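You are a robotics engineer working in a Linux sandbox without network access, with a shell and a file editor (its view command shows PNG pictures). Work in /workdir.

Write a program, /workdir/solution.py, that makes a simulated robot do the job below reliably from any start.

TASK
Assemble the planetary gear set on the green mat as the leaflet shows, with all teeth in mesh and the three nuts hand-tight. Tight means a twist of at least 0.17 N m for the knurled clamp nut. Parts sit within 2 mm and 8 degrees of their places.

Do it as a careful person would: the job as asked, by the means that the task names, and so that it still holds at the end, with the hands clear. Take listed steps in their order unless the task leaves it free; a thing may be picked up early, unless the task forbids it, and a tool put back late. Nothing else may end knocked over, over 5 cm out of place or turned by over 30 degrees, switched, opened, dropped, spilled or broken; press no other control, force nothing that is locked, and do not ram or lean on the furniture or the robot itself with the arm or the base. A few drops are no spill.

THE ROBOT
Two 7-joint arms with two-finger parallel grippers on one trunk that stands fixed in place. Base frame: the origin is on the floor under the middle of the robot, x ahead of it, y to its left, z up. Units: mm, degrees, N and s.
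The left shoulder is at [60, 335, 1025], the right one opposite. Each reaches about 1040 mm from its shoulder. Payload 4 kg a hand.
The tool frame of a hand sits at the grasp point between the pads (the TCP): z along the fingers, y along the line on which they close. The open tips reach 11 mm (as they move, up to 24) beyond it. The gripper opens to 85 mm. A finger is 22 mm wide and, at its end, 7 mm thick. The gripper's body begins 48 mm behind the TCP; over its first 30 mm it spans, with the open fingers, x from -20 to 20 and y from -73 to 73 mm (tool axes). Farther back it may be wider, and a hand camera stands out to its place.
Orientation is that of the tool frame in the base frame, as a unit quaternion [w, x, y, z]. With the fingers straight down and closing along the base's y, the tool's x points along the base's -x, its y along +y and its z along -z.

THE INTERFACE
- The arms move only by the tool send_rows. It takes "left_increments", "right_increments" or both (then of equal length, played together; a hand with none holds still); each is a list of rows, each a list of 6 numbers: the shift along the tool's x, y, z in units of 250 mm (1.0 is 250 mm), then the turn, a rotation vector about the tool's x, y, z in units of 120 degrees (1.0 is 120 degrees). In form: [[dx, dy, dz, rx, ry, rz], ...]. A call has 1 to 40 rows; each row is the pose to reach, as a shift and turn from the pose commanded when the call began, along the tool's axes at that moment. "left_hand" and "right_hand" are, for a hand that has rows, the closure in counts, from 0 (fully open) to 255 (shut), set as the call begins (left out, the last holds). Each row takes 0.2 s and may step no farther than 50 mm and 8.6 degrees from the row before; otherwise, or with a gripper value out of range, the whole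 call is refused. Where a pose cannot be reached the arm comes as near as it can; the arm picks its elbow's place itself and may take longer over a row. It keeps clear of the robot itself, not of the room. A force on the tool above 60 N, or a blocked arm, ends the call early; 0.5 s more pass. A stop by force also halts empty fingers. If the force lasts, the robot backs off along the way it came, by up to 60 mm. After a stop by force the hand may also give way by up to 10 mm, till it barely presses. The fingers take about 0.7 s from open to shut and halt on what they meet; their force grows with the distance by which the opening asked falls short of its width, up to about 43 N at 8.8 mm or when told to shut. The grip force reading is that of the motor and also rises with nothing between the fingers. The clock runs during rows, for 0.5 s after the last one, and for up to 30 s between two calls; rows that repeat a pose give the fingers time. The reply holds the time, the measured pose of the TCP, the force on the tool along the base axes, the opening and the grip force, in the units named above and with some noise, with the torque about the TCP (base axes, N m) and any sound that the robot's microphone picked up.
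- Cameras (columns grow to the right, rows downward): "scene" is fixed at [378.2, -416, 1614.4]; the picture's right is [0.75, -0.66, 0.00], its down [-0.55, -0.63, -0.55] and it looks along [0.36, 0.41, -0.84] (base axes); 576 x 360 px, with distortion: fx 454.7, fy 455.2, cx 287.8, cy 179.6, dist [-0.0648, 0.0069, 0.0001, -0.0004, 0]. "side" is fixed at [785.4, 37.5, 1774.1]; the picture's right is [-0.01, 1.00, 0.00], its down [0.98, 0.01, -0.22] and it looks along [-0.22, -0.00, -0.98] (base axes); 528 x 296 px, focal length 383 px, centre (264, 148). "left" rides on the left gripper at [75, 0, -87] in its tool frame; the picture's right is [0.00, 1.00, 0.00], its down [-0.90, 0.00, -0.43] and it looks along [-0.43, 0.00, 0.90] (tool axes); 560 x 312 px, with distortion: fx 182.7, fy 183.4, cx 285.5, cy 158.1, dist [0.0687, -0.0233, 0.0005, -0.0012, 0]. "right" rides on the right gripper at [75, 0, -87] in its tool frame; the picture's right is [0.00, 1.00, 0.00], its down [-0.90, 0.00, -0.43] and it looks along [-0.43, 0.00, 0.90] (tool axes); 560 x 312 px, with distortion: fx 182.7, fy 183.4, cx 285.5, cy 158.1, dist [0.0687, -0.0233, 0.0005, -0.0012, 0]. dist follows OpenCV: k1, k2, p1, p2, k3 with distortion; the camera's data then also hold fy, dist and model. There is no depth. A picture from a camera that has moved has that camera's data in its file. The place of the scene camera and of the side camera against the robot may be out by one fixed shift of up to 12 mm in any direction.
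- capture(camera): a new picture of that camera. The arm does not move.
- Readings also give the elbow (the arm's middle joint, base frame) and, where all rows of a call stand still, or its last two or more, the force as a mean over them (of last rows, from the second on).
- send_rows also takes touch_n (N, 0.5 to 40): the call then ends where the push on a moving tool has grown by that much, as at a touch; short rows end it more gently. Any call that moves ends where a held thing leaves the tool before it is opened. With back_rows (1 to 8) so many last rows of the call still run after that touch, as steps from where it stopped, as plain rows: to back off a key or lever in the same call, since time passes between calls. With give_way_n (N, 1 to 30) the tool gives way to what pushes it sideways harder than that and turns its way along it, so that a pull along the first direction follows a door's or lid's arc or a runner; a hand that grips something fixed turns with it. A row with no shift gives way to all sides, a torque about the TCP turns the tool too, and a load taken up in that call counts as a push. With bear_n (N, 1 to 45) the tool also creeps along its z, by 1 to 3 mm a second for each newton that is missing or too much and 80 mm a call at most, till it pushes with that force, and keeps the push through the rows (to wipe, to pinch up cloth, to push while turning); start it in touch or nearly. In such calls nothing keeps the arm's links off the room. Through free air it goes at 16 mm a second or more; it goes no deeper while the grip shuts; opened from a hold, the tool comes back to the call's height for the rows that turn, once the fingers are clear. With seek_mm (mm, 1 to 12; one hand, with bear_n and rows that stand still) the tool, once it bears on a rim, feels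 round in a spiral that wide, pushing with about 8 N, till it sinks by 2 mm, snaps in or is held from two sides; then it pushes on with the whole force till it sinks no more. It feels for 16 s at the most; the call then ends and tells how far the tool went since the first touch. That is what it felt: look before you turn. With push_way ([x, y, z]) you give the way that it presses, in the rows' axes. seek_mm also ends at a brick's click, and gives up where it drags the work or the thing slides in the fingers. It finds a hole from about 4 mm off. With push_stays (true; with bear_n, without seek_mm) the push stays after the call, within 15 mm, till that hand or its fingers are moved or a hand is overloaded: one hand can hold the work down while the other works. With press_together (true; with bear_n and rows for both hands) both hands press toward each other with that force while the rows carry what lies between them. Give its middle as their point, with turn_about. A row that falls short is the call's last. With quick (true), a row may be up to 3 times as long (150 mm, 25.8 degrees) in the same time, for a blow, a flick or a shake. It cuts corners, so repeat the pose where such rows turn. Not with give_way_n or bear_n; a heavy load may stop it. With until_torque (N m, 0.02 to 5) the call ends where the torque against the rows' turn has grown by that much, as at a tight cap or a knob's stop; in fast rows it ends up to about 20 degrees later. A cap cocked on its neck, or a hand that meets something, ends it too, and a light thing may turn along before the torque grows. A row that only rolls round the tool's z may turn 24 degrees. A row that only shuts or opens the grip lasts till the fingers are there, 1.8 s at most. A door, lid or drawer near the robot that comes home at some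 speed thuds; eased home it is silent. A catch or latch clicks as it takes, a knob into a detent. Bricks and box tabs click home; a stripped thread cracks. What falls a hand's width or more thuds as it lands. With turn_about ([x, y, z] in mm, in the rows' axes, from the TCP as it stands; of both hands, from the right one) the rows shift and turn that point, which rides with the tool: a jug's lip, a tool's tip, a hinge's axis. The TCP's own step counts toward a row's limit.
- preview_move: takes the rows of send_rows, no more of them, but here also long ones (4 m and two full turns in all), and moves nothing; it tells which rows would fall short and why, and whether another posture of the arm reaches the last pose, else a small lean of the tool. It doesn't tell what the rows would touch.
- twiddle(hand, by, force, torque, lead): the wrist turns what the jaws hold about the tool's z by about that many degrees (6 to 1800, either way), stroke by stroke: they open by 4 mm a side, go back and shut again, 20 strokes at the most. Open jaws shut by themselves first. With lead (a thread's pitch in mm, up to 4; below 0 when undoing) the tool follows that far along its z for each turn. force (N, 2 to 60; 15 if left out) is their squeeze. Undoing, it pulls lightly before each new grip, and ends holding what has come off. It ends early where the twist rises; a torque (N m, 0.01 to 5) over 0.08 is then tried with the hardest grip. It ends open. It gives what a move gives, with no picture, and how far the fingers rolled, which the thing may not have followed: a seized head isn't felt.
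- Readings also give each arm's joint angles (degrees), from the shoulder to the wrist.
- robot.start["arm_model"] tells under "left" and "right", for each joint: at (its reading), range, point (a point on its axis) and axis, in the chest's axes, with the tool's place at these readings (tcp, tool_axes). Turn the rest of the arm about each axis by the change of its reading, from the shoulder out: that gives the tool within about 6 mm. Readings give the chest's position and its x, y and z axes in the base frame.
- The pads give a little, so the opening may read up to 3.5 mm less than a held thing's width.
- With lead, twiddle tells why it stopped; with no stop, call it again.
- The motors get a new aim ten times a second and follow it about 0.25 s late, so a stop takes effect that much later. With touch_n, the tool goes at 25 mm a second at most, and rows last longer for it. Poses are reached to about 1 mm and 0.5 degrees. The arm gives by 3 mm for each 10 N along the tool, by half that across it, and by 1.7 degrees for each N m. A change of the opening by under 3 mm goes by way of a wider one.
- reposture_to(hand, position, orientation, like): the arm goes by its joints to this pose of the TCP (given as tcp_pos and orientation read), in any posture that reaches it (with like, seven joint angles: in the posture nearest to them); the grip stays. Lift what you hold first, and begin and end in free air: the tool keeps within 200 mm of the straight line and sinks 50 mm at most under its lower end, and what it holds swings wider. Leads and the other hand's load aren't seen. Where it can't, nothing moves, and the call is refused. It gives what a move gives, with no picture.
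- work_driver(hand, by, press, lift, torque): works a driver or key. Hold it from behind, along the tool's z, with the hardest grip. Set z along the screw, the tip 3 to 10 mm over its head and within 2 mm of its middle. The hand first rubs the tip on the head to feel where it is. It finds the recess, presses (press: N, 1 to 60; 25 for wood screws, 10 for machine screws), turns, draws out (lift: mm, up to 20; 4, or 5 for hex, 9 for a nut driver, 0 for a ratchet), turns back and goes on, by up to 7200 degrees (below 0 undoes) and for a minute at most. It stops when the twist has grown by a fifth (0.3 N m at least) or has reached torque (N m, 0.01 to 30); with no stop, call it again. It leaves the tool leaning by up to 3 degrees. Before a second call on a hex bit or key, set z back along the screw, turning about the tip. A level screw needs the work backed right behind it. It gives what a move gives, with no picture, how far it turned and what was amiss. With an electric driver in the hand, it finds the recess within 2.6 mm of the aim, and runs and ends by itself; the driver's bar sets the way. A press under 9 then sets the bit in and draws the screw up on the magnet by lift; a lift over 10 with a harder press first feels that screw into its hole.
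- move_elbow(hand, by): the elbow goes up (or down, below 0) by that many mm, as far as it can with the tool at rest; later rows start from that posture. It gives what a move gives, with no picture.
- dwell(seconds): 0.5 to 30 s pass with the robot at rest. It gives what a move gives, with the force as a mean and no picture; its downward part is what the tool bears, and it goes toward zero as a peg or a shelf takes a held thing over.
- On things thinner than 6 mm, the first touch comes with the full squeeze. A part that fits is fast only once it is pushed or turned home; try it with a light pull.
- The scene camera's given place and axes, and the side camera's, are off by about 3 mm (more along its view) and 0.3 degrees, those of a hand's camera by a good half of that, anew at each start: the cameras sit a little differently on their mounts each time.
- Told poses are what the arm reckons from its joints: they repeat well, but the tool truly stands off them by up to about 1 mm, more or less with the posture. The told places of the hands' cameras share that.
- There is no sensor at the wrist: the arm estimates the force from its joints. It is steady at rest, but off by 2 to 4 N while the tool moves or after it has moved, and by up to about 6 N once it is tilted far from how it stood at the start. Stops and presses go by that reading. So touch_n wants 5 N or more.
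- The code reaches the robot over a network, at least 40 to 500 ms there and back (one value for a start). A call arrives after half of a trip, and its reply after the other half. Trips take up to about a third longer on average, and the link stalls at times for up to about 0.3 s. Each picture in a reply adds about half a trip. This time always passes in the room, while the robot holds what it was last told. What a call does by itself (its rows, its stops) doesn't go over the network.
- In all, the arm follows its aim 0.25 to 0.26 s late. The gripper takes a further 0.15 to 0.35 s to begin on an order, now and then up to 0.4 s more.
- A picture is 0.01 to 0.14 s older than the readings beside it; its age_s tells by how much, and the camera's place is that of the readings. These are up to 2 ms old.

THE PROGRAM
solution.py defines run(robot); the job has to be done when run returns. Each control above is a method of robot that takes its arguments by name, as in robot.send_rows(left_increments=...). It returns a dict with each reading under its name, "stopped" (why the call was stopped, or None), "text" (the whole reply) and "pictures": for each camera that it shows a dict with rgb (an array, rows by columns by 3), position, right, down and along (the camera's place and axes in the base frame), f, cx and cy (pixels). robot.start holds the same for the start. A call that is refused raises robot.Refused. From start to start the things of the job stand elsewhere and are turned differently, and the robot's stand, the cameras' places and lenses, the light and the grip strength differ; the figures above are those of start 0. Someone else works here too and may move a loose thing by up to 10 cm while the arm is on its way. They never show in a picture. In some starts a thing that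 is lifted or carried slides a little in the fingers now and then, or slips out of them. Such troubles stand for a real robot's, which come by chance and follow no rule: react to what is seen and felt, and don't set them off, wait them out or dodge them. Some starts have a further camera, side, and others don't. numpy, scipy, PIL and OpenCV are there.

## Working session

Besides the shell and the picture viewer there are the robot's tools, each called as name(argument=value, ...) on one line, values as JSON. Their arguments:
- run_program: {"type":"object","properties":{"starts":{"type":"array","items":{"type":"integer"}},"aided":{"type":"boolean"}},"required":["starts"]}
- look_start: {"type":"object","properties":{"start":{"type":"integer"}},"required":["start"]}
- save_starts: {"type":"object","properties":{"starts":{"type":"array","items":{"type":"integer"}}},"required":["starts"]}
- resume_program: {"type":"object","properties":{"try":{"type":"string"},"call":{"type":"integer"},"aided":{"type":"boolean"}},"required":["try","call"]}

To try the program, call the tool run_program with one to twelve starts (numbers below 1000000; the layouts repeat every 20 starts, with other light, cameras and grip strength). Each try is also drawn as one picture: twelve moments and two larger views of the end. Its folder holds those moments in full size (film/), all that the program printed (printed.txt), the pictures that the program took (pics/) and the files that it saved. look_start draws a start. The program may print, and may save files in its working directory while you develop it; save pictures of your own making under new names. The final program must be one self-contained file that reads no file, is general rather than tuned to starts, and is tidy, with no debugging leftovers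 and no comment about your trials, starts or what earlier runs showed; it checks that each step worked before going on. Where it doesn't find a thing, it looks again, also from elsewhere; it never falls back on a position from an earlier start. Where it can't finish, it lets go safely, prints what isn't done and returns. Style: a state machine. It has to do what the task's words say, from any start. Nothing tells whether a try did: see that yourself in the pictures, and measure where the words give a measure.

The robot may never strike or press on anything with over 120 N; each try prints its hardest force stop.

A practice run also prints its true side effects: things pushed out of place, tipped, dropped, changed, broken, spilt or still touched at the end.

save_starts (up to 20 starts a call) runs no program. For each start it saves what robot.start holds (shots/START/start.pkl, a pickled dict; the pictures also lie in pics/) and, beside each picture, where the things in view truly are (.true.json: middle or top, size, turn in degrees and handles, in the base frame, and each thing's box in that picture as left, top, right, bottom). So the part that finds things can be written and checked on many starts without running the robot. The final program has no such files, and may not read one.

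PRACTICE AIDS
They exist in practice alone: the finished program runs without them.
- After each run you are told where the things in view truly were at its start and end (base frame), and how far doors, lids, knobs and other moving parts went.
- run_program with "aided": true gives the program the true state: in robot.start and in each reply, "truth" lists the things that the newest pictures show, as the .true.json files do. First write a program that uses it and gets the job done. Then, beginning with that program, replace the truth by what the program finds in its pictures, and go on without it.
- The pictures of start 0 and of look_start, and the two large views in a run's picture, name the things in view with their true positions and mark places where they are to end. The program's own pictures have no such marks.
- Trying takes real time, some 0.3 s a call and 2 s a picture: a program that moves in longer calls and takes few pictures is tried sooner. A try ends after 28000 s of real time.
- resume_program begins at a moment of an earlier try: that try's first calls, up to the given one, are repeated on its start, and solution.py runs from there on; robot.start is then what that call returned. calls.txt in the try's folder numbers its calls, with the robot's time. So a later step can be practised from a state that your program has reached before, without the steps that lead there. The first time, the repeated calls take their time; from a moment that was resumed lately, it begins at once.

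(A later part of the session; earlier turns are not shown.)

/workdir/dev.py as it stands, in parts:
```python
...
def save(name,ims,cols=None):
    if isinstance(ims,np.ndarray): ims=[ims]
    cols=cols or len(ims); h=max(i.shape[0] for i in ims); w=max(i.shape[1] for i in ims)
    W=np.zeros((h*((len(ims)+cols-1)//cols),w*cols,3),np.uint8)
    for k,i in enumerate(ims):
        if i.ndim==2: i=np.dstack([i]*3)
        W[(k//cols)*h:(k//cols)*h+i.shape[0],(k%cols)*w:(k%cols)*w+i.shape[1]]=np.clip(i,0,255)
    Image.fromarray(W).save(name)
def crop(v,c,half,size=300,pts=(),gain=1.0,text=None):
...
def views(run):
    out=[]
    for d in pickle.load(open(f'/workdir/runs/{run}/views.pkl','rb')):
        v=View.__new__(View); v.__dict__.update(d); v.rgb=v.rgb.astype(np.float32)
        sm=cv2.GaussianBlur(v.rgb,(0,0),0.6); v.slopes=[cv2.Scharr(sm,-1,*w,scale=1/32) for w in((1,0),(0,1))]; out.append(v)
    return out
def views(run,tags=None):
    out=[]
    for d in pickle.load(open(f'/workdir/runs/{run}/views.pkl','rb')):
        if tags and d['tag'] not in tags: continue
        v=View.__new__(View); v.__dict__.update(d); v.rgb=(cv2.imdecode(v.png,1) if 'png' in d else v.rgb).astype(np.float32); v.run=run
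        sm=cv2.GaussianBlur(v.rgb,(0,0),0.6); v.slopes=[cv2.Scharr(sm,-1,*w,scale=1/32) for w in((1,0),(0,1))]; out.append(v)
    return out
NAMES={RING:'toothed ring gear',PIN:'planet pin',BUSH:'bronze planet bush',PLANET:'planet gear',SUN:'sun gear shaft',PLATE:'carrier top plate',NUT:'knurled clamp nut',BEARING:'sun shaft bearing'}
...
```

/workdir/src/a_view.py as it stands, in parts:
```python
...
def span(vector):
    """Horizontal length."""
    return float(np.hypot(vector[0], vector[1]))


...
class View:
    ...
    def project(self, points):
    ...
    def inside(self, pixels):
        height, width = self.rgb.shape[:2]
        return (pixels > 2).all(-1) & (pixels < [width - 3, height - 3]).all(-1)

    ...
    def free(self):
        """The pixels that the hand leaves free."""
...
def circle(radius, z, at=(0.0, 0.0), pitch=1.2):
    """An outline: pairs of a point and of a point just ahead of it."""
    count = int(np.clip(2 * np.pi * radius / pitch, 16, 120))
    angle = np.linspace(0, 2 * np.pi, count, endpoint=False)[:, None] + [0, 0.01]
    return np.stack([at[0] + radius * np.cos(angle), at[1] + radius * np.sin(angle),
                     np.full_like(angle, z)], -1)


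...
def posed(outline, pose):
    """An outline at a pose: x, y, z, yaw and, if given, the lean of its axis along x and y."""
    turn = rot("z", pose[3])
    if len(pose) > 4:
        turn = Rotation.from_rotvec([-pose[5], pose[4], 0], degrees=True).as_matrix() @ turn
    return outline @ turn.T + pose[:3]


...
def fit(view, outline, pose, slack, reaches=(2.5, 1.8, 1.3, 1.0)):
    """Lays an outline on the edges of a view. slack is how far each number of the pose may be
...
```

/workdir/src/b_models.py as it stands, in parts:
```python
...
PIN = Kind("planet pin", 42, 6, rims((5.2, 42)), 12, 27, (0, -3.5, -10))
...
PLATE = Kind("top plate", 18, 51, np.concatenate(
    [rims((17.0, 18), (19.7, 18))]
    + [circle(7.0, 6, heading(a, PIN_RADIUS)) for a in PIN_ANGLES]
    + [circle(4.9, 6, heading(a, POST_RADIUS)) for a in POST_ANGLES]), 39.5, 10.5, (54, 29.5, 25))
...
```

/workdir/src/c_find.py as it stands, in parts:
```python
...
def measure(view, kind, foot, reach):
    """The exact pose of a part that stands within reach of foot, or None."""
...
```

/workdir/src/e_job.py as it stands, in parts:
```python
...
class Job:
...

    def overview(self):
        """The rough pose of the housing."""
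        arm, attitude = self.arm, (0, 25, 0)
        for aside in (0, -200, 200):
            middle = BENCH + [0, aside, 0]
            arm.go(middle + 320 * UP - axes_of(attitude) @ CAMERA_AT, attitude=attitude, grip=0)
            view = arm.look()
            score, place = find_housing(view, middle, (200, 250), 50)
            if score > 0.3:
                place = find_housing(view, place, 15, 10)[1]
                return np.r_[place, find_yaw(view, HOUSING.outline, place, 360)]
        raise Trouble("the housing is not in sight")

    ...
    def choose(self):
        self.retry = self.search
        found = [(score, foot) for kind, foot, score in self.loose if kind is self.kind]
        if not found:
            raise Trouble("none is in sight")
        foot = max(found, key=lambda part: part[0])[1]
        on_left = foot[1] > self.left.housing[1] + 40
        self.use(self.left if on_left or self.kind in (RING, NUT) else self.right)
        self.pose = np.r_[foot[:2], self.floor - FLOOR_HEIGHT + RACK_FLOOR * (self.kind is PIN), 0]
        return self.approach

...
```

```bash
cd /workdir && for s in 1 4 11; do echo == $s; grep -v '^$' runs/021_start$s/printed.txt | grep -E 'insert/try_fit held|>>|^[a-z]|release/let_go' | awk '!(/let_go/ && n++%2)' | cut -c1-175 | awk '{k=$3 $5; if(k==p && $5 ~ /try_fit/){c++; l=$0} else {if(c) print "   ...",c,"more:",l; c=0; print} p=k}' | head -48; done
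```

```text
== 1
64 t160 0 l insert/try_fit held [ 0.5 -0.1  2.3] F [ 0.9 -0.3 -1. ] Tz 0.04 w 11.1 att [30.  0.] true [0.9 0.4 2.9] tilt 0 yaw -129.0 t-e [0.4 0.4 0.6]  
65 t163 0 l release/let_go tcp [-27.5  48.2  28.8] F [ 1.  -0.4 -0.5] Tz 0.09 w 19.1 att [30.  0.] true [0.9 0.4 0.9] tilt 0 yaw -128.0  
101 t230 1 r insert/try_fit held [-0.4  0.3 -0.1] F [-3.3  0.1  7. ] Tz 0.07 w 11.5 att [ 0. 22.] true [-0.4  0.  -0.9] tilt 1 yaw -14.0 t-e [-0.  -0.3 -0.8]  
102 t232 1 r release/let_go tcp [-3.1  0.2 52.7] F [-1.3 -0.5  2. ] Tz 0.13 w 19.5 att [ 0. 22.] true [-0.4  0.  -0.9] tilt 0 yaw -14.0  
120 t261 2 r insert/try_fit held [-0.2  0.3  0.1] F [-2.1 -0.5  6.4] Tz 0.04 w 12.0 att [15. 22.] true [ 0.2  0.8 -0.9] tilt 1 yaw 100.0 t-e [ 0.4  0.5 -1. ]  
121 t263 2 r release/let_go tcp [-2.5 -0.2 52.8] F [-0.3  1.5  0.9] Tz -0.12 w 19.5 att [15. 22.] true [-0.8 -0.2 -0.9] tilt 0 yaw 100.0  
planet pin: the fingers are 0.0 mm apart
162 t341 3 r insert/try_fit held [-0.1 -0.2  7.5] F [-1.3  0.3  1.1] Tz -0.03 w 12.0 att [15. 22.] true [0.2 0.2 7.1] tilt 1 yaw 152.0 t-e [ 0.3  0.5 -0.4] STOP 
   ... 3 more: 168 t350 3 r insert/try_fit held [-0.5 -0.5  0. ] F [-0.2  1.   5.7] Tz 0.09 w 12.0 att [15. 22.] true [-0.8  0.2 -0.9] tilt 0 yaw 152.0 t-e [-0.2  0.7 -0.9]  
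169 t352 3 r release/let_go tcp [-3.  -1.  52.9] F [-1.7 -0.7 -0.1] Tz 0.10 w 19.5 att [15. 22.] true [-0.8  0.2 -0.9] tilt 0 yaw 152.0  
183 t380 4 r insert/try_fit held [ 0.3 -0.4  0.4] F [-1.7 -1.6  6. ] Tz 0.07 w 17.2 att [30. 22.] true [-0.4  1.  -0.9] tilt 0 yaw 135.0 t-e [-0.7  1.4 -1.3]  
184 t382 4 r release/let_go tcp [-1.8 -1.4 42.5] F [0.6 1.5 0.9] Tz 0.00 w 25.6 att [30. 22.] true [-0.4  1.  -0.9] tilt 0 yaw 135.0  
204 t414 5 r insert/try_fit held [-0.   0.1  0.1] F [-2.1 -0.8  7.3] Tz 0.07 w 18.1 att [15. 22.] true [ 0.2  0.8 -0.9] tilt 0 yaw -135.0 t-e [ 0.2  0.7 -1. ]  
205 t416 5 r release/let_go tcp [-2.7 -0.6 42.1] F [-0.8 -0.4  0.3] Tz 0.02 w 26.0 att [15. 22.] true [ 0.2  0.8 -0.9] tilt 0 yaw -135.0  
229 t454 6 r insert/try_fit held [ 0.2 -0.3  0. ] F [-3.6 -1.   8.2] Tz -0.05 w 17.6 att [-15.  22.] true [ 0.2 -0.8 -0.9] tilt 1 yaw -148.0 t-e [ 0.  -0.5 -0.9]  
230 t456 6 r release/let_go tcp [-2.8  0.4 42.1] F [-1.2  1.2  2.9] Tz -0.16 w 25.6 att [-15.  22.] true [ 0.2 -0.8 -0.9] tilt 0 yaw -148.0  
245 t485 7 r insert/try_fit held [0.4 0.1 0.1] F [-2.2 -0.8  4.7] Tz 0.05 w 26.9 att [33. 22.] true [-0.4  1.  -0.9] tilt 0 yaw 36.0 t-e [-0.8  1.  -1. ]  
246 t487 7 r release/let_go tcp [-2.7 -1.7 41.6] F [-0.6  0.5  0.3] Tz 0.01 w 34.0 att [33. 22.] true [-1.4  0.  -0.9] tilt 0 yaw 36.0  
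265 t520 8 r insert/try_fit held [0.1 0.1 0. ] F [-3.2 -1.7  7.7] Tz 0.09 w 26.9 att [19. 22.] true [-0.8  0.8 -0.9] tilt 0 yaw 108.0 t-e [-0.9  0.6 -0.9]  
266 t522 8 r release/let_go tcp [-2.1 -0.6 41.4] F [-1.1 -0.8  1.1] Tz 0.01 w 34.4 att [19. 22.] true [-0.8  0.8 -0.9] tilt 0 yaw 108.0  
292 t562 9 r insert/try_fit held [ 0.7  0.1 -0. ] F [-1.8 -0.7  6.7] Tz 0.11 w 26.9 att [-25.  22.] true [-0.8  0.2 -0.9] tilt 0 yaw 133.0 t-e [-1.5  0.1 -0.9]  
293 t564 9 r release/let_go tcp [-2.2  1.  40.7] F [-2.1  0.1  1.9] Tz 0.11 w 34.0 att [-25.  22.] true [-0.8  0.2 -0.9] tilt 0 yaw 133.0  
311 t598 10 l insert/try_fit held [-0.1 -0.4  0. ] F [-0.9  0.4  5.6] Tz 0.10 w 14.7 att [-5. 22.] true [ 0.9 -0.6  0.9] tilt 0 yaw 44.0 t-e [ 1.  -0.2  0.9]  
312 t599 10 l release/let_go tcp [-3.5  0.2 61.3] F [ 1.  -0.1  0.2] Tz -0.04 w 22.9 att [-5. 22.] true [ 0.9 -0.6  0.9] tilt 0 yaw 45.0  
329 t631 11 l insert/try_fit held [ 0.5  0.2 -0.1] F [-0.8 -0.1  4.7] Tz 0.14 w 39.3 att [-20.  22.] true [2.9 2.4 0.9] tilt 0 yaw 150.0 t-e [2.4 2.2 1. ]  
330 t633 11 l release/let_go tcp [-4.   2.  32.8] F [ 1.  -0.8 -0.3] Tz -0.02 w 46.8 att [-20.  22.] true [2.9 2.4 0.9] tilt 0 yaw 150.0  
348 t663 12 l insert/try_fit held [-0.2 -0.3  7.6] F [-1.   0.7  5.1] Tz 0.04 w 24.4 att [29. 22.] true [0.9 0.7 7.9] tilt 0 yaw 40.0 t-e [1.1 1.  0.3]  
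352 t673 12 l release/let_go tcp [-0.5  2.4 46.4] F [1.  0.1 0.4] Tz -0.13 w 36.3 att [-71.  22.] true [0.9 0.7 7.9] tilt 0 yaw -59.0  
372    >> stopped: the twist at the wrist rose to the torque asked for
375    >> stopped in row 3 (left hand): the torque grew by the amount asked; the commanded pose is now the measured one
397 t911 13 l insert/try_fit held [-0.2 -0.2  7.5] F [0.1 1.3 5.6] Tz 0.13 w 24.8 att [24. 22.] true [0.9 0.4 7.9] tilt 0 yaw 58.0 t-e [1.  0.5 0.4]  
401 t920 13 l release/let_go tcp [-0.9  2.8 48.2] F [ 0.1 -0.5 -1.1] Tz -0.09 w 36.8 att [-76.  22.] true [0.9 0.4 7.9] tilt 0 yaw -42.0  
425    >> stopped: the twist at the wrist rose to the torque asked for
429    >> stopped in row 4 (left hand): the torque grew by the amount asked; the commanded pose is now the measured one
453 t1164 14 l insert/try_fit held [-0.2  0.1  7.7] F [-0.6  1.7  6.5] Tz 0.14 w 24.4 att [24. 22.] true [0.9 0.  7.9] tilt 0 yaw 42.0 t-e [ 1.1 -0.1  0.2]  
457 t1174 14 l release/let_go tcp [-1.4  3.  47.3] F [-0.1 -0.2 -0.9] Tz 0.02 w 36.3 att [-76.  22.] true [0.9 0.  7.9] tilt 0 yaw -59.0  
481    >> stopped: the twist at the wrist rose to the torque asked for
485    >> stopped in row 2 (left hand): the torque grew by the amount asked; the commanded pose is now the measured one
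511 t1424 15 r insert/try_fit held [ 0.5  0.4 10.6] F [-3.4 -1.   4.9] Tz 0.02 w 31.3 att [30. 22.] true [-0.7  0.   9.6] tilt 0 yaw -108.0 t-e [-1.2 -0.4 -1. ]  
512 t1426 15 r release/let_go tcp [-3.8  2.2 39.5] F [-2.4  1.8  1.1] Tz 0.09 w 38.9 att [30. 22.] true [-1.7  1.  10.6] tilt 1 yaw -107.0  
bearing: it does not go home
bearing: it does not go home
bearing: it does not go home
bearing: it does not go home
bearing: it does not go home
bearing: it does not go home
== 4
66 t157 0 l insert/try_fit held [ 0.7 -0.6  2.5] F [-1.3 -0.2 -0.1] Tz 0.30 w 11.2 att [30.  0.] true [-0.3 -1.2  0.6] tilt 1 yaw -129.0 t-e [-0.9 -0.6 -1.9]  
67 t159 0 l release/let_go tcp [-26.9  47.9  28.6] F [-2.2 -1.2  1.1] Tz 0.31 w 19.2 att [30.  0.] true [-0.3 -1.2 -0.4] tilt 0 yaw -129.0  
106 t226 1 r insert/try_fit held [0.2 0.1 0. ] F [-4.5 -0.9  4.3] Tz 0.10 w 11.5 att [ 0. 22.] true [0.6 0.  0.1] tilt 0 yaw -13.0 t-e [ 0.4 -0.1  0.1]  
107 t228 1 r release/let_go tcp [-2.9  0.1 53.1] F [-2.6  0.5 -0.5] Tz 0.05 w 19.5 att [ 0. 22.] true [0.6 0.  0.1] tilt 0 yaw -13.0  
118    >> stopped in row 5 (right hand): the held thing left the tool; the commanded pose is now the measured one
planet pin: the right hand did not get to its place (stopped in row 5 (right hand): the held thing left the tool; the commanded pose is now the measured one)
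144 t298 2 r insert/try_fit held [-0.3  0.  -0.3] F [-2.1 -1.5  4.3] Tz 0.03 w 12.0 att [15. 22.] true [1.1 0.7 0.1] tilt 1 yaw 152.0 t-e [1.4 0.7 0.4]  
145 t300 2 r release/let_go tcp [-3.1 -0.6 52.9] F [-0.3  0.3 -0.2] Tz 0.06 w 19.5 att [15. 22.] true [ 0.1 -0.3  0.1] tilt 0 yaw 152.0  
162 t326 3 r insert/try_fit held [ 0.4 -0.1 -0.4] F [-3.  -0.7  6.8] Tz 0.06 w 11.5 att [15. 22.] true [1.2 0.1 0.1] tilt 2 yaw 94.0 t-e [0.9 0.2 0.5]  
163 t328 3 r release/let_go tcp [-2.4 -0.8 52.1] F [-1.5  0.8 -0.1] Tz -0.28 w 19.5 att [15. 22.] true [0.2 0.1 0.1] tilt 0 yaw 94.0  
181 t357 4 r insert/try_fit held [ 0.4  0.2 -0.1] F [-4.1 -0.9  5.7] Tz -0.07 w 17.9 att [30. 22.] true [0.6 1.  0.1] tilt 0 yaw -157.0 t-e [0.2 0.9 0.2]  
182 t359 4 r release/let_go tcp [-2.3 -1.4 42.1] F [-2.4  0.6  0.5] Tz -0.04 w 25.9 att [30. 22.] true [0.6 1.  0.1] tilt 0 yaw -157.0  
199 t388 5 r insert/try_fit held [ 0.4 -0.2 -0.1] F [-4.5 -0.9  5.6] Tz 0.01 w 17.9 att [15. 22.] true [1.1 0.7 0.1] tilt 0 yaw 133.0 t-e [0.7 0.9 0.2]  
200 t390 5 r release/let_go tcp [-2.7 -1.  42.1] F [-2.3  0.6 -0.7] Tz -0.16 w 24.8 att [15. 22.] true [ 1.1 -0.3  0.1] tilt 0 yaw 133.0  
220 t421 6 r insert/try_fit held [ 0.7  0.2 -0.2] F [-3.6 -0.8  6.5] Tz 0.01 w 17.6 att [-15.  22.] true [1.2 0.1 0.1] tilt 0 yaw -145.0 t-e [ 0.6 -0.   0.3]  
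221 t423 6 r release/let_go tcp [-2.4  1.2 41.8] F [-1.9  0.1  0.5] Tz -0.06 w 25.6 att [-15.  22.] true [1.2 0.1 0.1] tilt 0 yaw -145.0  
238 t454 7 r insert/try_fit held [0.  0.2 0. ] F [-3.6  0.2  3.6] Tz 0.06 w 25.9 att [-22.  22.] true [0.6 0.  0.1] tilt 0 yaw -36.0 t-e [ 0.5 -0.1  0.1]  
239 t455 7 r release/let_go tcp [-2.   1.2 41.4] F [-2.7  1.2  0.1] Tz -0.10 w 33.6 att [-22.  22.] true [0.6 0.  0.1] tilt 0 yaw -36.0  
256 t484 8 r insert/try_fit held [0.3 0.3 0. ] F [-3.6  0.4  3.7] Tz -0.07 w 26.4 att [28. 22.] true [0.1 0.7 0.1] tilt 0 yaw 108.0 t-e [-0.2  0.4  0.1]  
257 t486 8 r release/let_go tcp [-3.1 -1.3 41.5] F [-1.8  0.4 -0.1] Tz -0.06 w 33.9 att [28. 22.] true [0.1 0.7 0.1] tilt 0 yaw 108.0  
273 t515 9 r insert/try_fit held [0.9 0.  0.1] F [-0.9  1.   4.9] Tz 0.12 w 26.9 att [-23.  22.] true [1.2 0.1 0.1] tilt 0 yaw 132.0 t-e [ 0.3  0.1 -0. ]  
274 t517 9 r release/let_go tcp [-2.6  0.6 42.3] F [-0.8  1.5 -0.7] Tz -0.04 w 33.9 att [-23.  22.] true [1.2 0.1 0.1] tilt 0 yaw 132.0  
296 t553 10 l insert/try_fit held [ 0.7 -0.   0.4] F [-3.6 -0.6  4.1] Tz 0.24 w 14.7 att [-15.  22.] true [ 0.7 -0.2 -0.4] tilt 0 yaw 45.0 t-e [ 0.  -0.2 -0.8]  
297 t555 10 l release/let_go tcp [-1.9  0.8 61.3] F [-2.2 -1.9 -1. ] Tz 0.15 w 22.1 att [-15.  22.] true [ 0.7 -0.2 -0.4] tilt 0 yaw 45.0  
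320 t592 11 l insert/try_fit held [ 0.1 -0.3 -0.4] F [-3.4 -2.5  2.7] Tz 0.47 w 39.7 att [-23.  22.] true [ 1.7  1.8 -0.4] tilt 0 yaw 150.0 t-e [1.7 2.  0. ]  
321 t594 11 l release/let_go tcp [-5.3  1.8 32. ] F [-3.  -2.4 -1.3] Tz 0.36 w 47.2 att [-23.  22.] true [ 1.7  1.8 -0.4] tilt 0 yaw 150.0  
338 t621 12 l insert/try_fit held [-0.2 -0.2  7.7] F [-2.5 -1.7  1. ] Tz 0.25 w 24.3 att [29. 22.] true [-0.3  0.1  6.6] tilt 0 yaw 15.0 t-e [-0.1  0.3 -1.1] STOP 
342 t630 12 l release/let_go tcp [-1.2  1.7 46.8] F [-4.  -1.9 -0.4] Tz 0.37 w 36.5 att [-72.  22.] true [-0.3  0.1  6.6] tilt 0 yaw -85.0  
359    >> stopped: the twist at the wrist rose to the torque asked for
365    >> stopped in row 5 (left hand): the torque grew by the amount asked; the commanded pose is now the measured one
387 t866 13 l insert/try_fit held [-0.1 -0.1  7.8] F [-6.  -1.   6.2] Tz 0.32 w 24.3 att [24. 22.] true [-0.3 -0.2  6.6] tilt 0 yaw 41.0 t-e [-0.2 -0.2 -1.2]  
391 t876 13 l release/let_go tcp [-1.   2.1 47.5] F [ 0.2 -0.8  2. ] Tz 0.01 w 36.5 att [-76.  22.] true [-0.3 -0.2  6.6] tilt 0 yaw -60.0  
407    >> stopped: the twist at the wrist rose to the torque asked for
410    >> stopped in row 5 (left hand): the torque grew by the amount asked; the commanded pose is now the measured one
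425    >> heard: thud
425    >> stopped in row 10 (left hand): the held thing left the tool; the commanded pose is now the measured one
clamp nut: the left hand did not get to its place (stopped in row 10 (left hand): the held thing left the tool; the commanded pose is now the measured one)
clamp nut: it is no longer where it was seen
clamp nut: it is no longer where it was seen
clamp nut: none is in sight
clamp nut: it is no longer where it was seen
clamp nut: none is in sight
== 11
65 t165 0 l insert/try_fit held [-0.3 -0.3  3.5] F [-1.8 -1.9  3.1] Tz 0.16 w 11.3 att [30.  0.] true [-0.7 -0.8  3.1] tilt 0 yaw -129.0 t-e [-0.5 -0.5 -0.3]  
66 t167 0 l release/let_go tcp [-27.1  48.4  28.6] F [ 0.6 -0.6  1.2] Tz 0.05 w 18.9 att [30.  0.] true [ 0.3 -0.8  0.1] tilt 0 yaw -129.0  
113 t248 1 r insert/try_fit held [0.2 0.6 9.9] F [-0.6 -3.1 -1.2] Tz 0.25 w 11.5 att [ 0. 22.] true [-5.6  0.  10.8] tilt 3 yaw -13.0 t-e [-5.8 -0.6  0.9] STOP 
   ... 42 more: 181 t358 1 r insert/try_fit held [ 3.8 -2.3  4.8] F [ 2.6 -1.8  6.8] Tz 0.18 w 11.5 att [ 0. 22.] true [-10.6  -3.    9.8] tilt 34 yaw -13.0 t-e [-14.4  -0.6   5. ]  
182 t360 1 r release/let_go tcp [-2.4 -2.8 57.6] F [ 0.9 -0.9 -0.1] Tz 0.11 w 19.1 att [ 0. 22.] true [-11.6  -3.   -4.2] tilt 90 yaw -91.0  
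planet pin: it does not show in its place
```

```bash
cd /workdir && grep -h STOCK runs/021_start*/printed.txt | python3 -c "
import sys
for l in list(sys.stdin):
    p=eval(l[6:]); print(' '.join('%s%s(%d,%d)%.2f'%('!' if f else '',n.split()[-1][:4],x,y,s) for n,x,y,s,f in p if f or 'pin' in n or s<0.6)[:330])
" | head -12
grep -B8 -A6 'are 0.0' runs/021_start1/printed.txt | cut -c1-170; grep -B3 -A3 'left the tool;' runs/021_start4/printed.txt | cut -c1-190
cat > t11.py <<'E'
from dev import *
ims=[]
for r in sorted(glob.glob('runs/021_*')):
    for v in views(r.split('/')[1],['approach']):
        if v.kind=='planet pin':
            t=min([t for t in v.truth if t['name']==NAMES[PIN]],key=lambda t:span(np.array(t['centre'])-v.tcp));c=np.r_[t['centre'][:2],734.]
            p=measure(v,PIN,v.pose[:3],8)
            ims.append(crop(v,c+[0,0,30],32,260,[posed(PIN.outline,p)] if p is not None else [],text=r[-2:]+str(None if p is None else (p[:2]-c[:2]).round(1))))
save('v/a.png',ims,5)
E
python3 t11.py
```

```text
pin(695,-96)0.73 pin(745,-95)0.65 !pin(855,-79)0.56 pin(644,-95)0.47 !shaf(765,-31)0.37 !pin(870,-81)0.31 !pin(691,-85)0.30 !shaf(878,-64)0.20
!pin(858,167)0.36 !pin(869,212)0.31 !pin(871,162)0.31 !shaf(764,125)0.26 !shaf(875,90)0.23 !nut(854,207)0.22
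pin(645,-95)0.78 !pin(688,-85)0.68 !pin(744,-85)0.50 !pin(687,-111)0.40 !pin(861,-77)0.39 !shaf(762,-28)0.34 !pin(644,-84)0.33 !pin(745,-111)0.32 !shaf(876,55)0.27 !shaf(644,-28)0.25 !gear(895,-89)0.24
pin(695,-94)0.59 pin(745,-94)0.56 !pin(849,-70)0.55 pin(644,-94)0.54 !pin(864,-71)0.37 !pin(691,-84)0.32 !pin(857,-59)0.32 !shaf(764,-30)0.27 !gear(472,-163)0.21
!pin(797,196)0.48 !pin(755,235)0.40 !pin(771,176)0.38 !pin(850,176)0.38 !pin(742,180)0.37 !pin(861,172)0.31 !pin(860,223)0.31 !gear(762,206)0.31 !shaf(867,100)0.28 !nut(852,211)0.21
pin(693,-96)0.68 pin(743,-95)0.65 pin(643,-96)0.51 !pin(849,-107)0.37 !pin(689,-85)0.34 !shaf(763,-30)0.33 !pin(864,-111)0.30 !pin(494,13)0.26 !shaf(873,-94)0.25 !shaf(872,-131)0.23 !shaf(875,14)0.20
plat(758,197)0.50 !pin(856,140)0.38 !pin(867,184)0.33 !pin(868,133)0.30 !shaf(868,60)0.27 !nut(853,172)0.24 !shaf(763,125)0.21
pin(694,-95)0.70 pin(744,-94)0.68 !pin(847,18)0.57 pin(643,-94)0.49 !shaf(763,-30)0.38 !pin(689,-84)0.33 !pin(855,9)0.31 !gear(877,29)0.30
plat(767,205)0.59 !pin(854,265)0.37 !pin(866,272)0.30 !nut(849,310)0.22 !shaf(764,126)0.21
pin(644,-94)0.79 pin(744,-94)0.74 !pin(687,-84)0.68 !pin(847,19)0.59 !pin(686,-110)0.38 !pin(642,-83)0.34 !shaf(761,-27)0.34 !pin(744,-83)0.33 !gear(879,27)0.28 !shaf(644,-28)0.26 !shaf(859,-2)0.20
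!pin(852,267)0.34 !pin(865,273)0.28 !nut(848,311)0.28 !pin(758,150)0.26 !pin(843,336)0.25 !pin(853,329)0.25 !pin(865,173)0.24 !pin(857,254)0.23
!pin(687,-84)0.69 !pin(847,20)0.62 !pin(744,-84)0.51 !pin(643,-84)0.47 !pin(685,-110)0.39 !shaf(761,-27)0.33 !pin(642,-110)0.33 !pin(657,-83)0.31 !gear(879,27)0.27 !shaf(642,-27)0.25
129 t273 3 r grasp/settle tcp [169.1 -93.6  51.5] F [-1.6  0.8  2.2] Tz 0.10 w 34.4 att [ 0. 25.] true [50.2 29.2 -0.9] tilt 0 yaw -14.0  
130 t274 3 r grasp/settle tcp [170.5 -94.   51.6] F [-1.6  1.8  1.6] Tz -0.12 w 34.4 att [ 0. 25.] true [50.2 29.2 -0.9] tilt 0 yaw -14.0  
131 t276 3 r grasp/settle tcp [170.6 -94.   51.7] F [-1.8  1.5  2.5] Tz -0.14 w 34.4 att [ 0. 25.] true [50.2 29.2 -0.9] tilt 0 yaw -14.0  
132 t277 3 r grasp tcp [169.  -93.7  33.9] F [-3.4  0.6  4.7] Tz 0.09 w 28.3 att [ 0. 25.] true [50.2 29.2 -0.9] tilt 0 yaw -14.0  
133 t279 3 r grasp/settle tcp [169.4 -93.4  33.9] F [-6.1 -0.5  5. ] Tz 0.09 w 28.3 att [ 0. 25.] true [50.2 29.2 -0.9] tilt 0 yaw -14.0  
134 t280 3 r grasp/settle tcp [169.5 -93.2  33.8] F [-7.5 -0.1  6.6] Tz 0.02 w 28.3 att [ 0. 25.] true [50.2 29.2 -0.9] tilt 0 yaw -14.0  
135 t281 3 r grasp/settle tcp [169.5 -93.2  33.8] F [-6.2  1.   6.8] Tz 0.00 w 28.3 att [ 0. 25.] true [50.2 29.2 -0.9] tilt 0 yaw -14.0  
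136 t283 3 r grasp/set_fingers tcp [168.9 -93.3  32.3] F [-6.   1.8  7.1] Tz -0.09 w 0.0 att [ 0. 25.] true [50.2 29.2 -0.9] tilt 0 yaw -14.0  
planet pin: the fingers are 0.0 mm apart
137 t284 3 r recover/rest tcp [168.9 -93.3  32.3] F [-6.   1.6  7.1] Tz -0.09 w 0.0 att [ 0. 25.] true [50.2 29.2 -0.9] tilt 0 yaw -14.0  
138 t287 3 r recover/set_fingers tcp [169.  -94.8  32.3] F [-3.3 -1.8  3.1] Tz -0.11 w 19.9 att [ 0. 25.] true [50.2 29.2 -0.9] tilt 0 yaw -14.0  
139 t289 3 r recover tcp [170.1 -94.4  59.7] F [-1.3 -1.2  1.4] Tz 0.12 w 19.9 att [ 0. 25.] true [50.2 29.2 -0.9] tilt 0 yaw -14.0  
STOCK [('planet gear', 720, -278, 0.87, ''), ('bush', 544, -198, 0.86, ''), ('bush', 563, -12, 0.85, ''), ('bush', 605, -184, 0.84, ''), ('planet pin', 645, -95, 0.78, ''
152 t325 3 r approach/travel tcp [ -45.6 -106.8   57.9] F [-1.2 -0.3  2.4] Tz 0.02 w 34.4 att [ 0. 25.] true [ -43.8 -105.8  -20.9] tilt 0 yaw 137.0  
   spot planet pin {} [(0.76, array([-1.,  0.,  0.]))]
115 t237 2 r grasp/settle tcp [  53.5 -164.4   51.7] F [-1.6 -0.4 -1.2] Tz 0.03 w 34.4 att [ 0. 22.] true [  57.1 -164.3  -19.9] tilt 0 yaw 85.0  
116 t239 2 r grasp tcp [  53.8 -164.7   32.7] F [-2.2  0.2 -0.8] Tz -0.03 w 28.5 att [ 0. 22.] true [  57.1 -164.3  -19.9] tilt 0 yaw 85.0  
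117 t241 2 r grasp/set_fingers tcp [  53.8 -164.7   32.6] F [-2.3  0.  -1. ] Tz -0.02 w 12.0 att [ 0. 22.] true [  57.1 -164.3  -19.9] tilt 1 yaw 85.0  
118    >> stopped in row 5 (right hand): the held thing left the tool; the commanded pose is now the measured one
118 t243 2 r grasp held [  56.3 -164.9    5.3] F [-0.6  0.8 -0.3] Tz -0.18 w 0.0 att [ 0. 22.] true [  57.1 -164.3  -19.9] tilt 0 yaw 79.0 t-e [  0.9   0.6 -25.2] STOP 
planet pin: the right hand did not get to its place (stopped in row 5 (right hand): the held thing left the tool; the commanded pose is now the measured one)
119 t244 2 r recover/rest held [  56.4 -164.9    5.4] F [-0.4  0.7 -0.1] Tz -0.14 w 0.0 att [ 0. 22.] true [  57.1 -164.3  -19.9] tilt 0 yaw 79.0 t-e [  0.8   0.6 -25.3]  
120 t246 2 r recover/set_fingers tcp [  53.7 -164.9   58. ] F [-0.7  0.8 -0.2] Tz -0.11 w 18.9 att [ 0. 22.] true [  57.1 -164.3  -19.9] tilt 0 yaw 79.0  
121 t248 2 r recover tcp [  53.7 -164.6   87.9] F [-2.2  1.7 -0.5] Tz -0.20 w 18.9 att [ 0. 22.] true [  57.1 -164.3  -19.9] tilt 0 yaw 79.0  
--
423 t1093 14 l grasp/set_fingers tcp [-64.4 341.8 -24.5] F [-3.  -1.6  0.7] Tz 0.32 w 24.8 att [ 0. 22.] true [-61.3 341.4 -65.4] tilt 0 yaw 5.0  
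424 t1095 14 l grasp held [-61.5 341.6 -40.4] F [-1.6 -2.1 -2.2] Tz 0.11 w 24.8 att [ 0. 22.] true [-61.3 341.4 -40.4] tilt 0 yaw 5.0 t-e [ 0.2 -0.1  0. ]  
425    >> heard: thud
425    >> stopped in row 10 (left hand): the held thing left the tool; the commanded pose is now the measured one
425 t1097 14 l carry/travel held [-33.4 171.5  47.4] F [-1.5 -4.7  0.6] Tz 0.38 w 0.0 att [ 0. 22.] true [-0.3 69.4 -0.4] tilt 0 yaw -2.0 t-e [  33.2 -102.1  -47.8] STOP 
clamp nut: the left hand did not get to its place (stopped in row 10 (left hand): the held thing left the tool; the commanded pose is now the measured one)
426 t1098 14 l recover/rest held [-33.  177.   47.6] F [-2.4 -2.8 -1.5] Tz 0.33 w 0.0 att [10. 22.] true [-0.3 69.4 -0.4] tilt 0 yaw -2.0 t-e [  32.7 -107.6  -48. ]  
427 t1101 14 l recover/set_fingers tcp [-35.5 176.7  88.1] F [-2.2 -3.3 -1.3] Tz 0.34 w 32.0 att [11. 22.] true [-0.3 69.4 -0.4] tilt 0 yaw -2.0  
428 t1102 14 l recover tcp [-34.9 176.8 117.9] F [-1.4 -2.7 -1. ] Tz 0.25 w 32.0 att [11. 22.] true [-0.3 69.4 -0.4] tilt 0 yaw -2.0  
```

View /workdir/v/a.png

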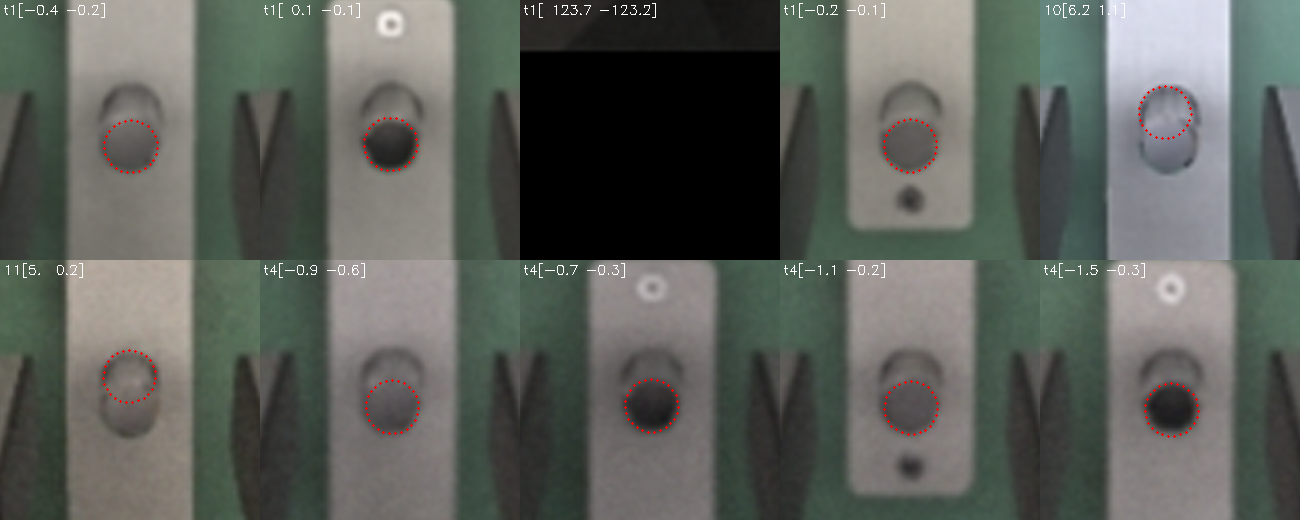

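```bash
cd /workdir && ls runs/021_start1/film | head -20; cat > t12.py <<'E'
from dev import *
ims=[]
V=views('021_start4',['scan'])
print([(v.done,v.eye.round().tolist()) for v in V if v.done==14][:6])
for v in [v for v in V if v.done==14][:6]:
    if v.inside(v.project(np.array([764,149,742.]))): ims.append(crop(v,[764,149,742],25,300,gain=2))
V=views('021_start4',['inspect'])
for v in V[-2:]: ims.append(crop(v,[705,40,800],60,300,gain=1.3))
for v in views('021_start10',['scan'])[6:12]:
    if v.inside(v.project(np.array([766,208,742.]))): ims.append(crop(v,[766,208,742],55,300,text=str(v.eye.round())))
for v in views('021_start1',['approach']):
    if v.kind in('top plate','bearing'): ims.append(crop(v,v.pose[:3]+[0,0,12],45,300))
save('v/a.png',ims,5)
E
python3 t12.py
```

```text
00_0s.png
01_49s.png
02_99s.png
03_185s.png
04_261s.png
05_381s.png
06_525s.png
07_720s.png
08_1001s.png
09_1297s.png
10_1525s.png
11_1767s.png
[(14, [644.0, 212.0, 961.0]), (14, [508.0, 212.0, 962.0]), (14, [508.0, 402.0, 962.0]), (14, [634.0, 402.0, 962.0]), (14, [738.0, 402.0, 961.0]), (14, [739.0, 212.0, 961.0])]
```

View /workdir/v/a.png

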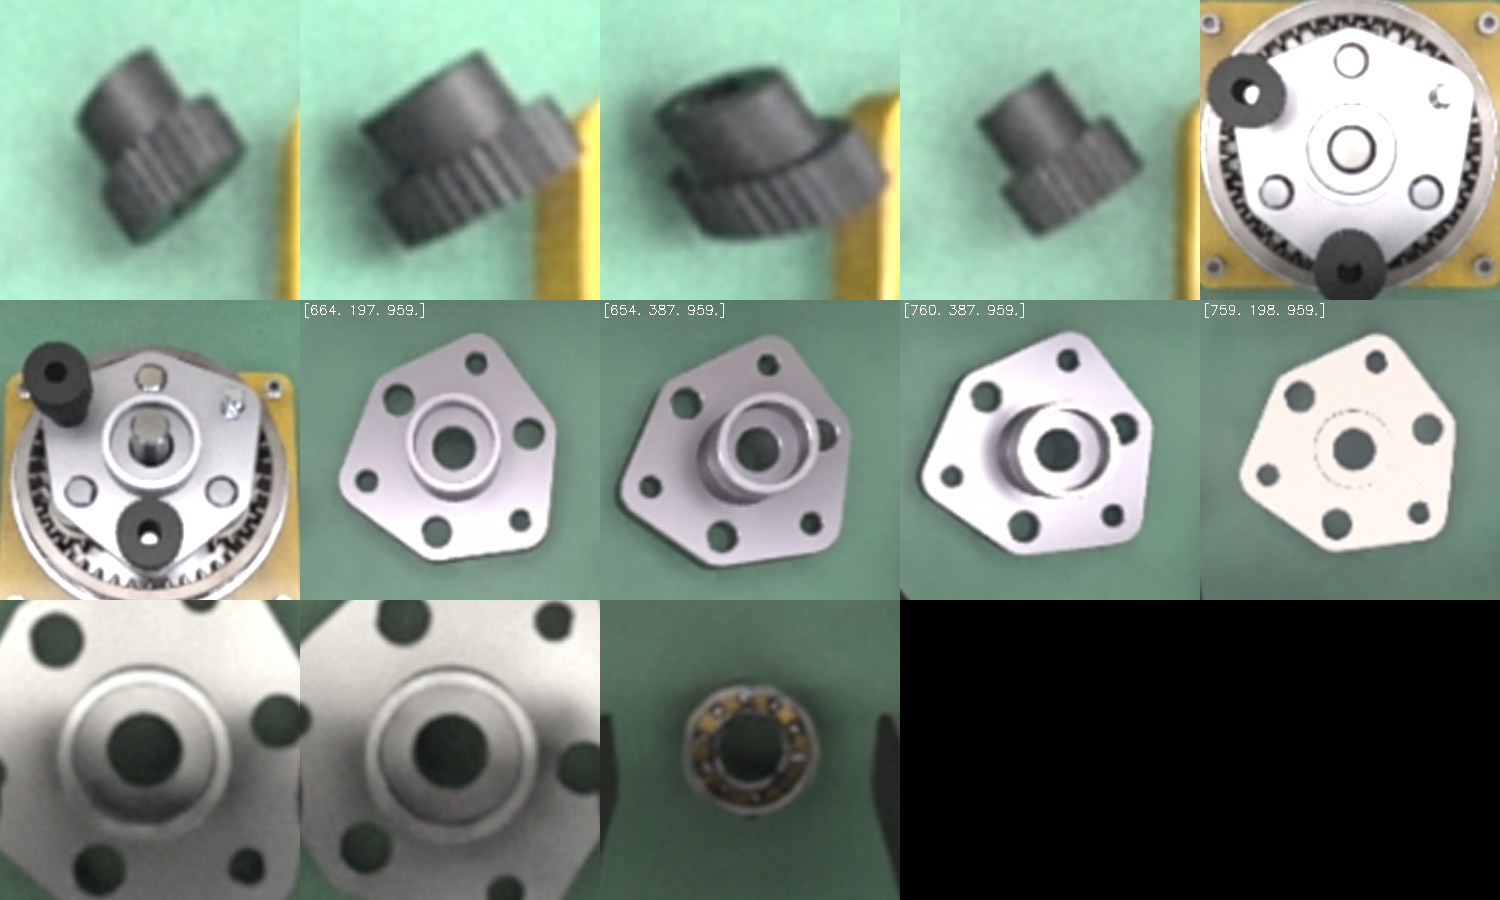

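View /workdir/runs/021_start1/film.png

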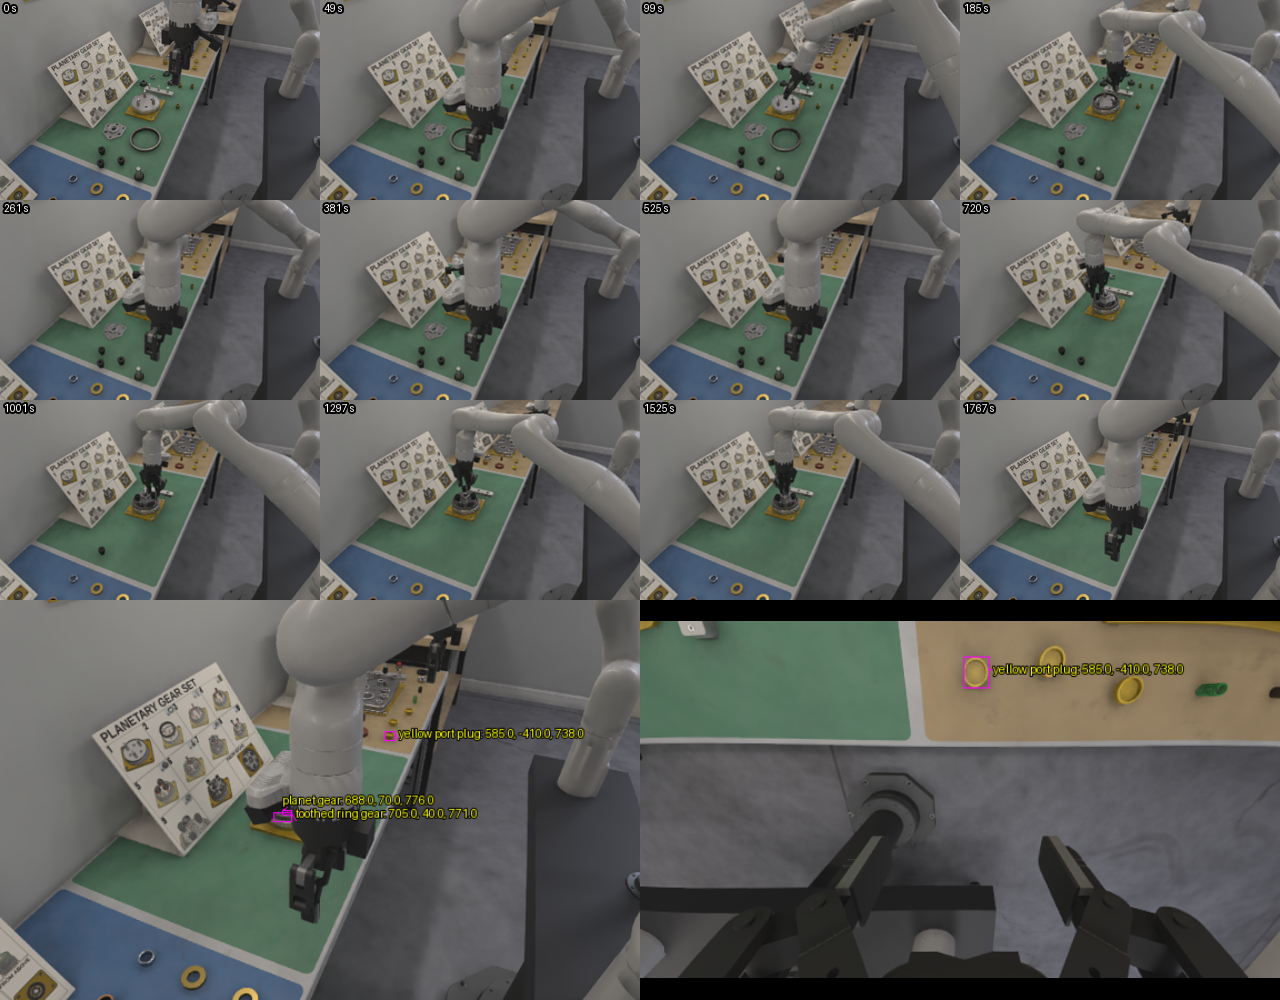

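```bash
cd /workdir && cat > t12.py <<'E'
from dev import *
ims=[]
for r,c in(('021_start1',[568,386,757]),('021_start4',[585,354,757]),('021_start10',[641,393,757])):
  for v in views(r,['scan'])[6:12]:
    u=v.project(np.array(c,float))
    if v.inside(u) and v.free[int(u[1]),int(u[0])] and span(v.eye-c)>130: ims.append(crop(v,c,36,300,gain=1.5))
ims=ims[:5]
V=views('021_start1',['overview'])
save('v/b.png',cv2.resize(V[0].rgb[:150,120:440],None,fx=4,fy=4,interpolation=cv2.INTER_CUBIC))
save('v/a.png',ims,5)
E
python3 t12.py; ls v | head -50; ls runs/001*/pics runs/002*/pics 2>/dev/null| head -40
```

```text
a.png
b.png
c.png
runs/002_start3/pics:
000_left.json
000_left.png
000_right.json
000_right.png
000_scene.json
000_scene.png
000_side.json
000_side.png
```

View /workdir/v/a.png

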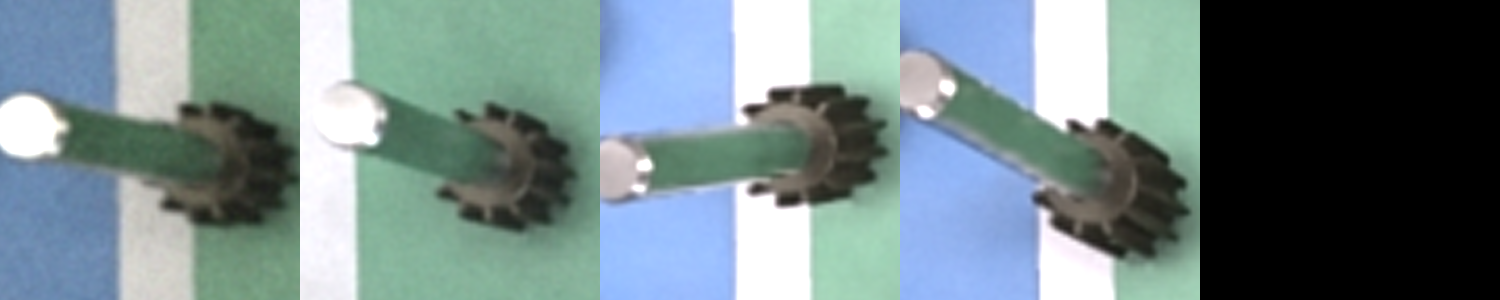

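```bash
cd /workdir && cat > t12.py <<'E'
from dev import *
ims=[]
A=[v for v in views('021_start1',['approach']) if v.kind=='top plate'][-1]
p=measure(A,PLATE,A.pose[:3],8)
for v in views('021_start1',['scan'])[6:12]+[A]:
    if v.inside(v.project(p[:3])) and v.eye[0]>600:
        q=fit(v,PLATE.outline,p,(2,2,0,1))[0]
        ims.append(crop(v,q[:3]+[0,0,12],24 if v is not A else 40,400,[posed(circle(16.2,6,pitch=4),q),posed(circle(16.2,13.4,pitch=4),q)],gain=1.1))
v=views('021_start1',['overview'])[0]
ims.append(cv2.resize(v.rgb[:130,150:410],None,fx=3,fy=3,interpolation=cv2.INTER_CUBIC)[:400,:400])
save('v/a.png',ims,3)
best=[]
for f in glob.glob('runs/00[1-6]*/pics/*.png'): best.append(f)
print(len(best),sorted(best)[-30:])
E
python3 t12.py
```

```text
77 ['runs/004_start0/pics/085_right.png', 'runs/004_start0/pics/090_right.png', 'runs/004_start0/pics/095_right.png', 'runs/004_start0/pics/100_right.png', 'runs/004_start0/pics/107_right.png', 'runs/004_start0/pics/112_right.png', 'runs/004_start0/pics/116_right.png', 'runs/004_start0/pics/121_right.png', 'runs/004_start0/pics/123_right.png', 'runs/004_start0/pics/127_right.png', 'runs/004_start0/pics/129_right.png', 'runs/004_start0/pics/132_right.png', 'runs/004_start0/pics/135_right.png', 'runs/004_start0/pics/140_left.png', 'runs/004_start0/pics/145_left.png', 'runs/004_start0/pics/149_left.png', 'runs/004_start0/pics/154_left.png', 'runs/005_start0/pics/000_left.png', 'runs/005_start0/pics/000_right.png', 'runs/005_start0/pics/000_scene.png', 'runs/005_start0/pics/000_side.png', 'runs/005_start8/pics/000_left.png', 'runs/005_start8/pics/000_right.png', 'runs/005_start8/pics/000_scene.png', 'runs/005_start8/pics/000_side.png', 'runs/006_start0/pics/000_left.png', 'runs/006_start0/pics/000_right.png', 'runs/006_start0/pics/000_scene.png',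 'runs/006_start0/pics/000_side.png', 'runs/006_start0/pics/008_left.png']
```

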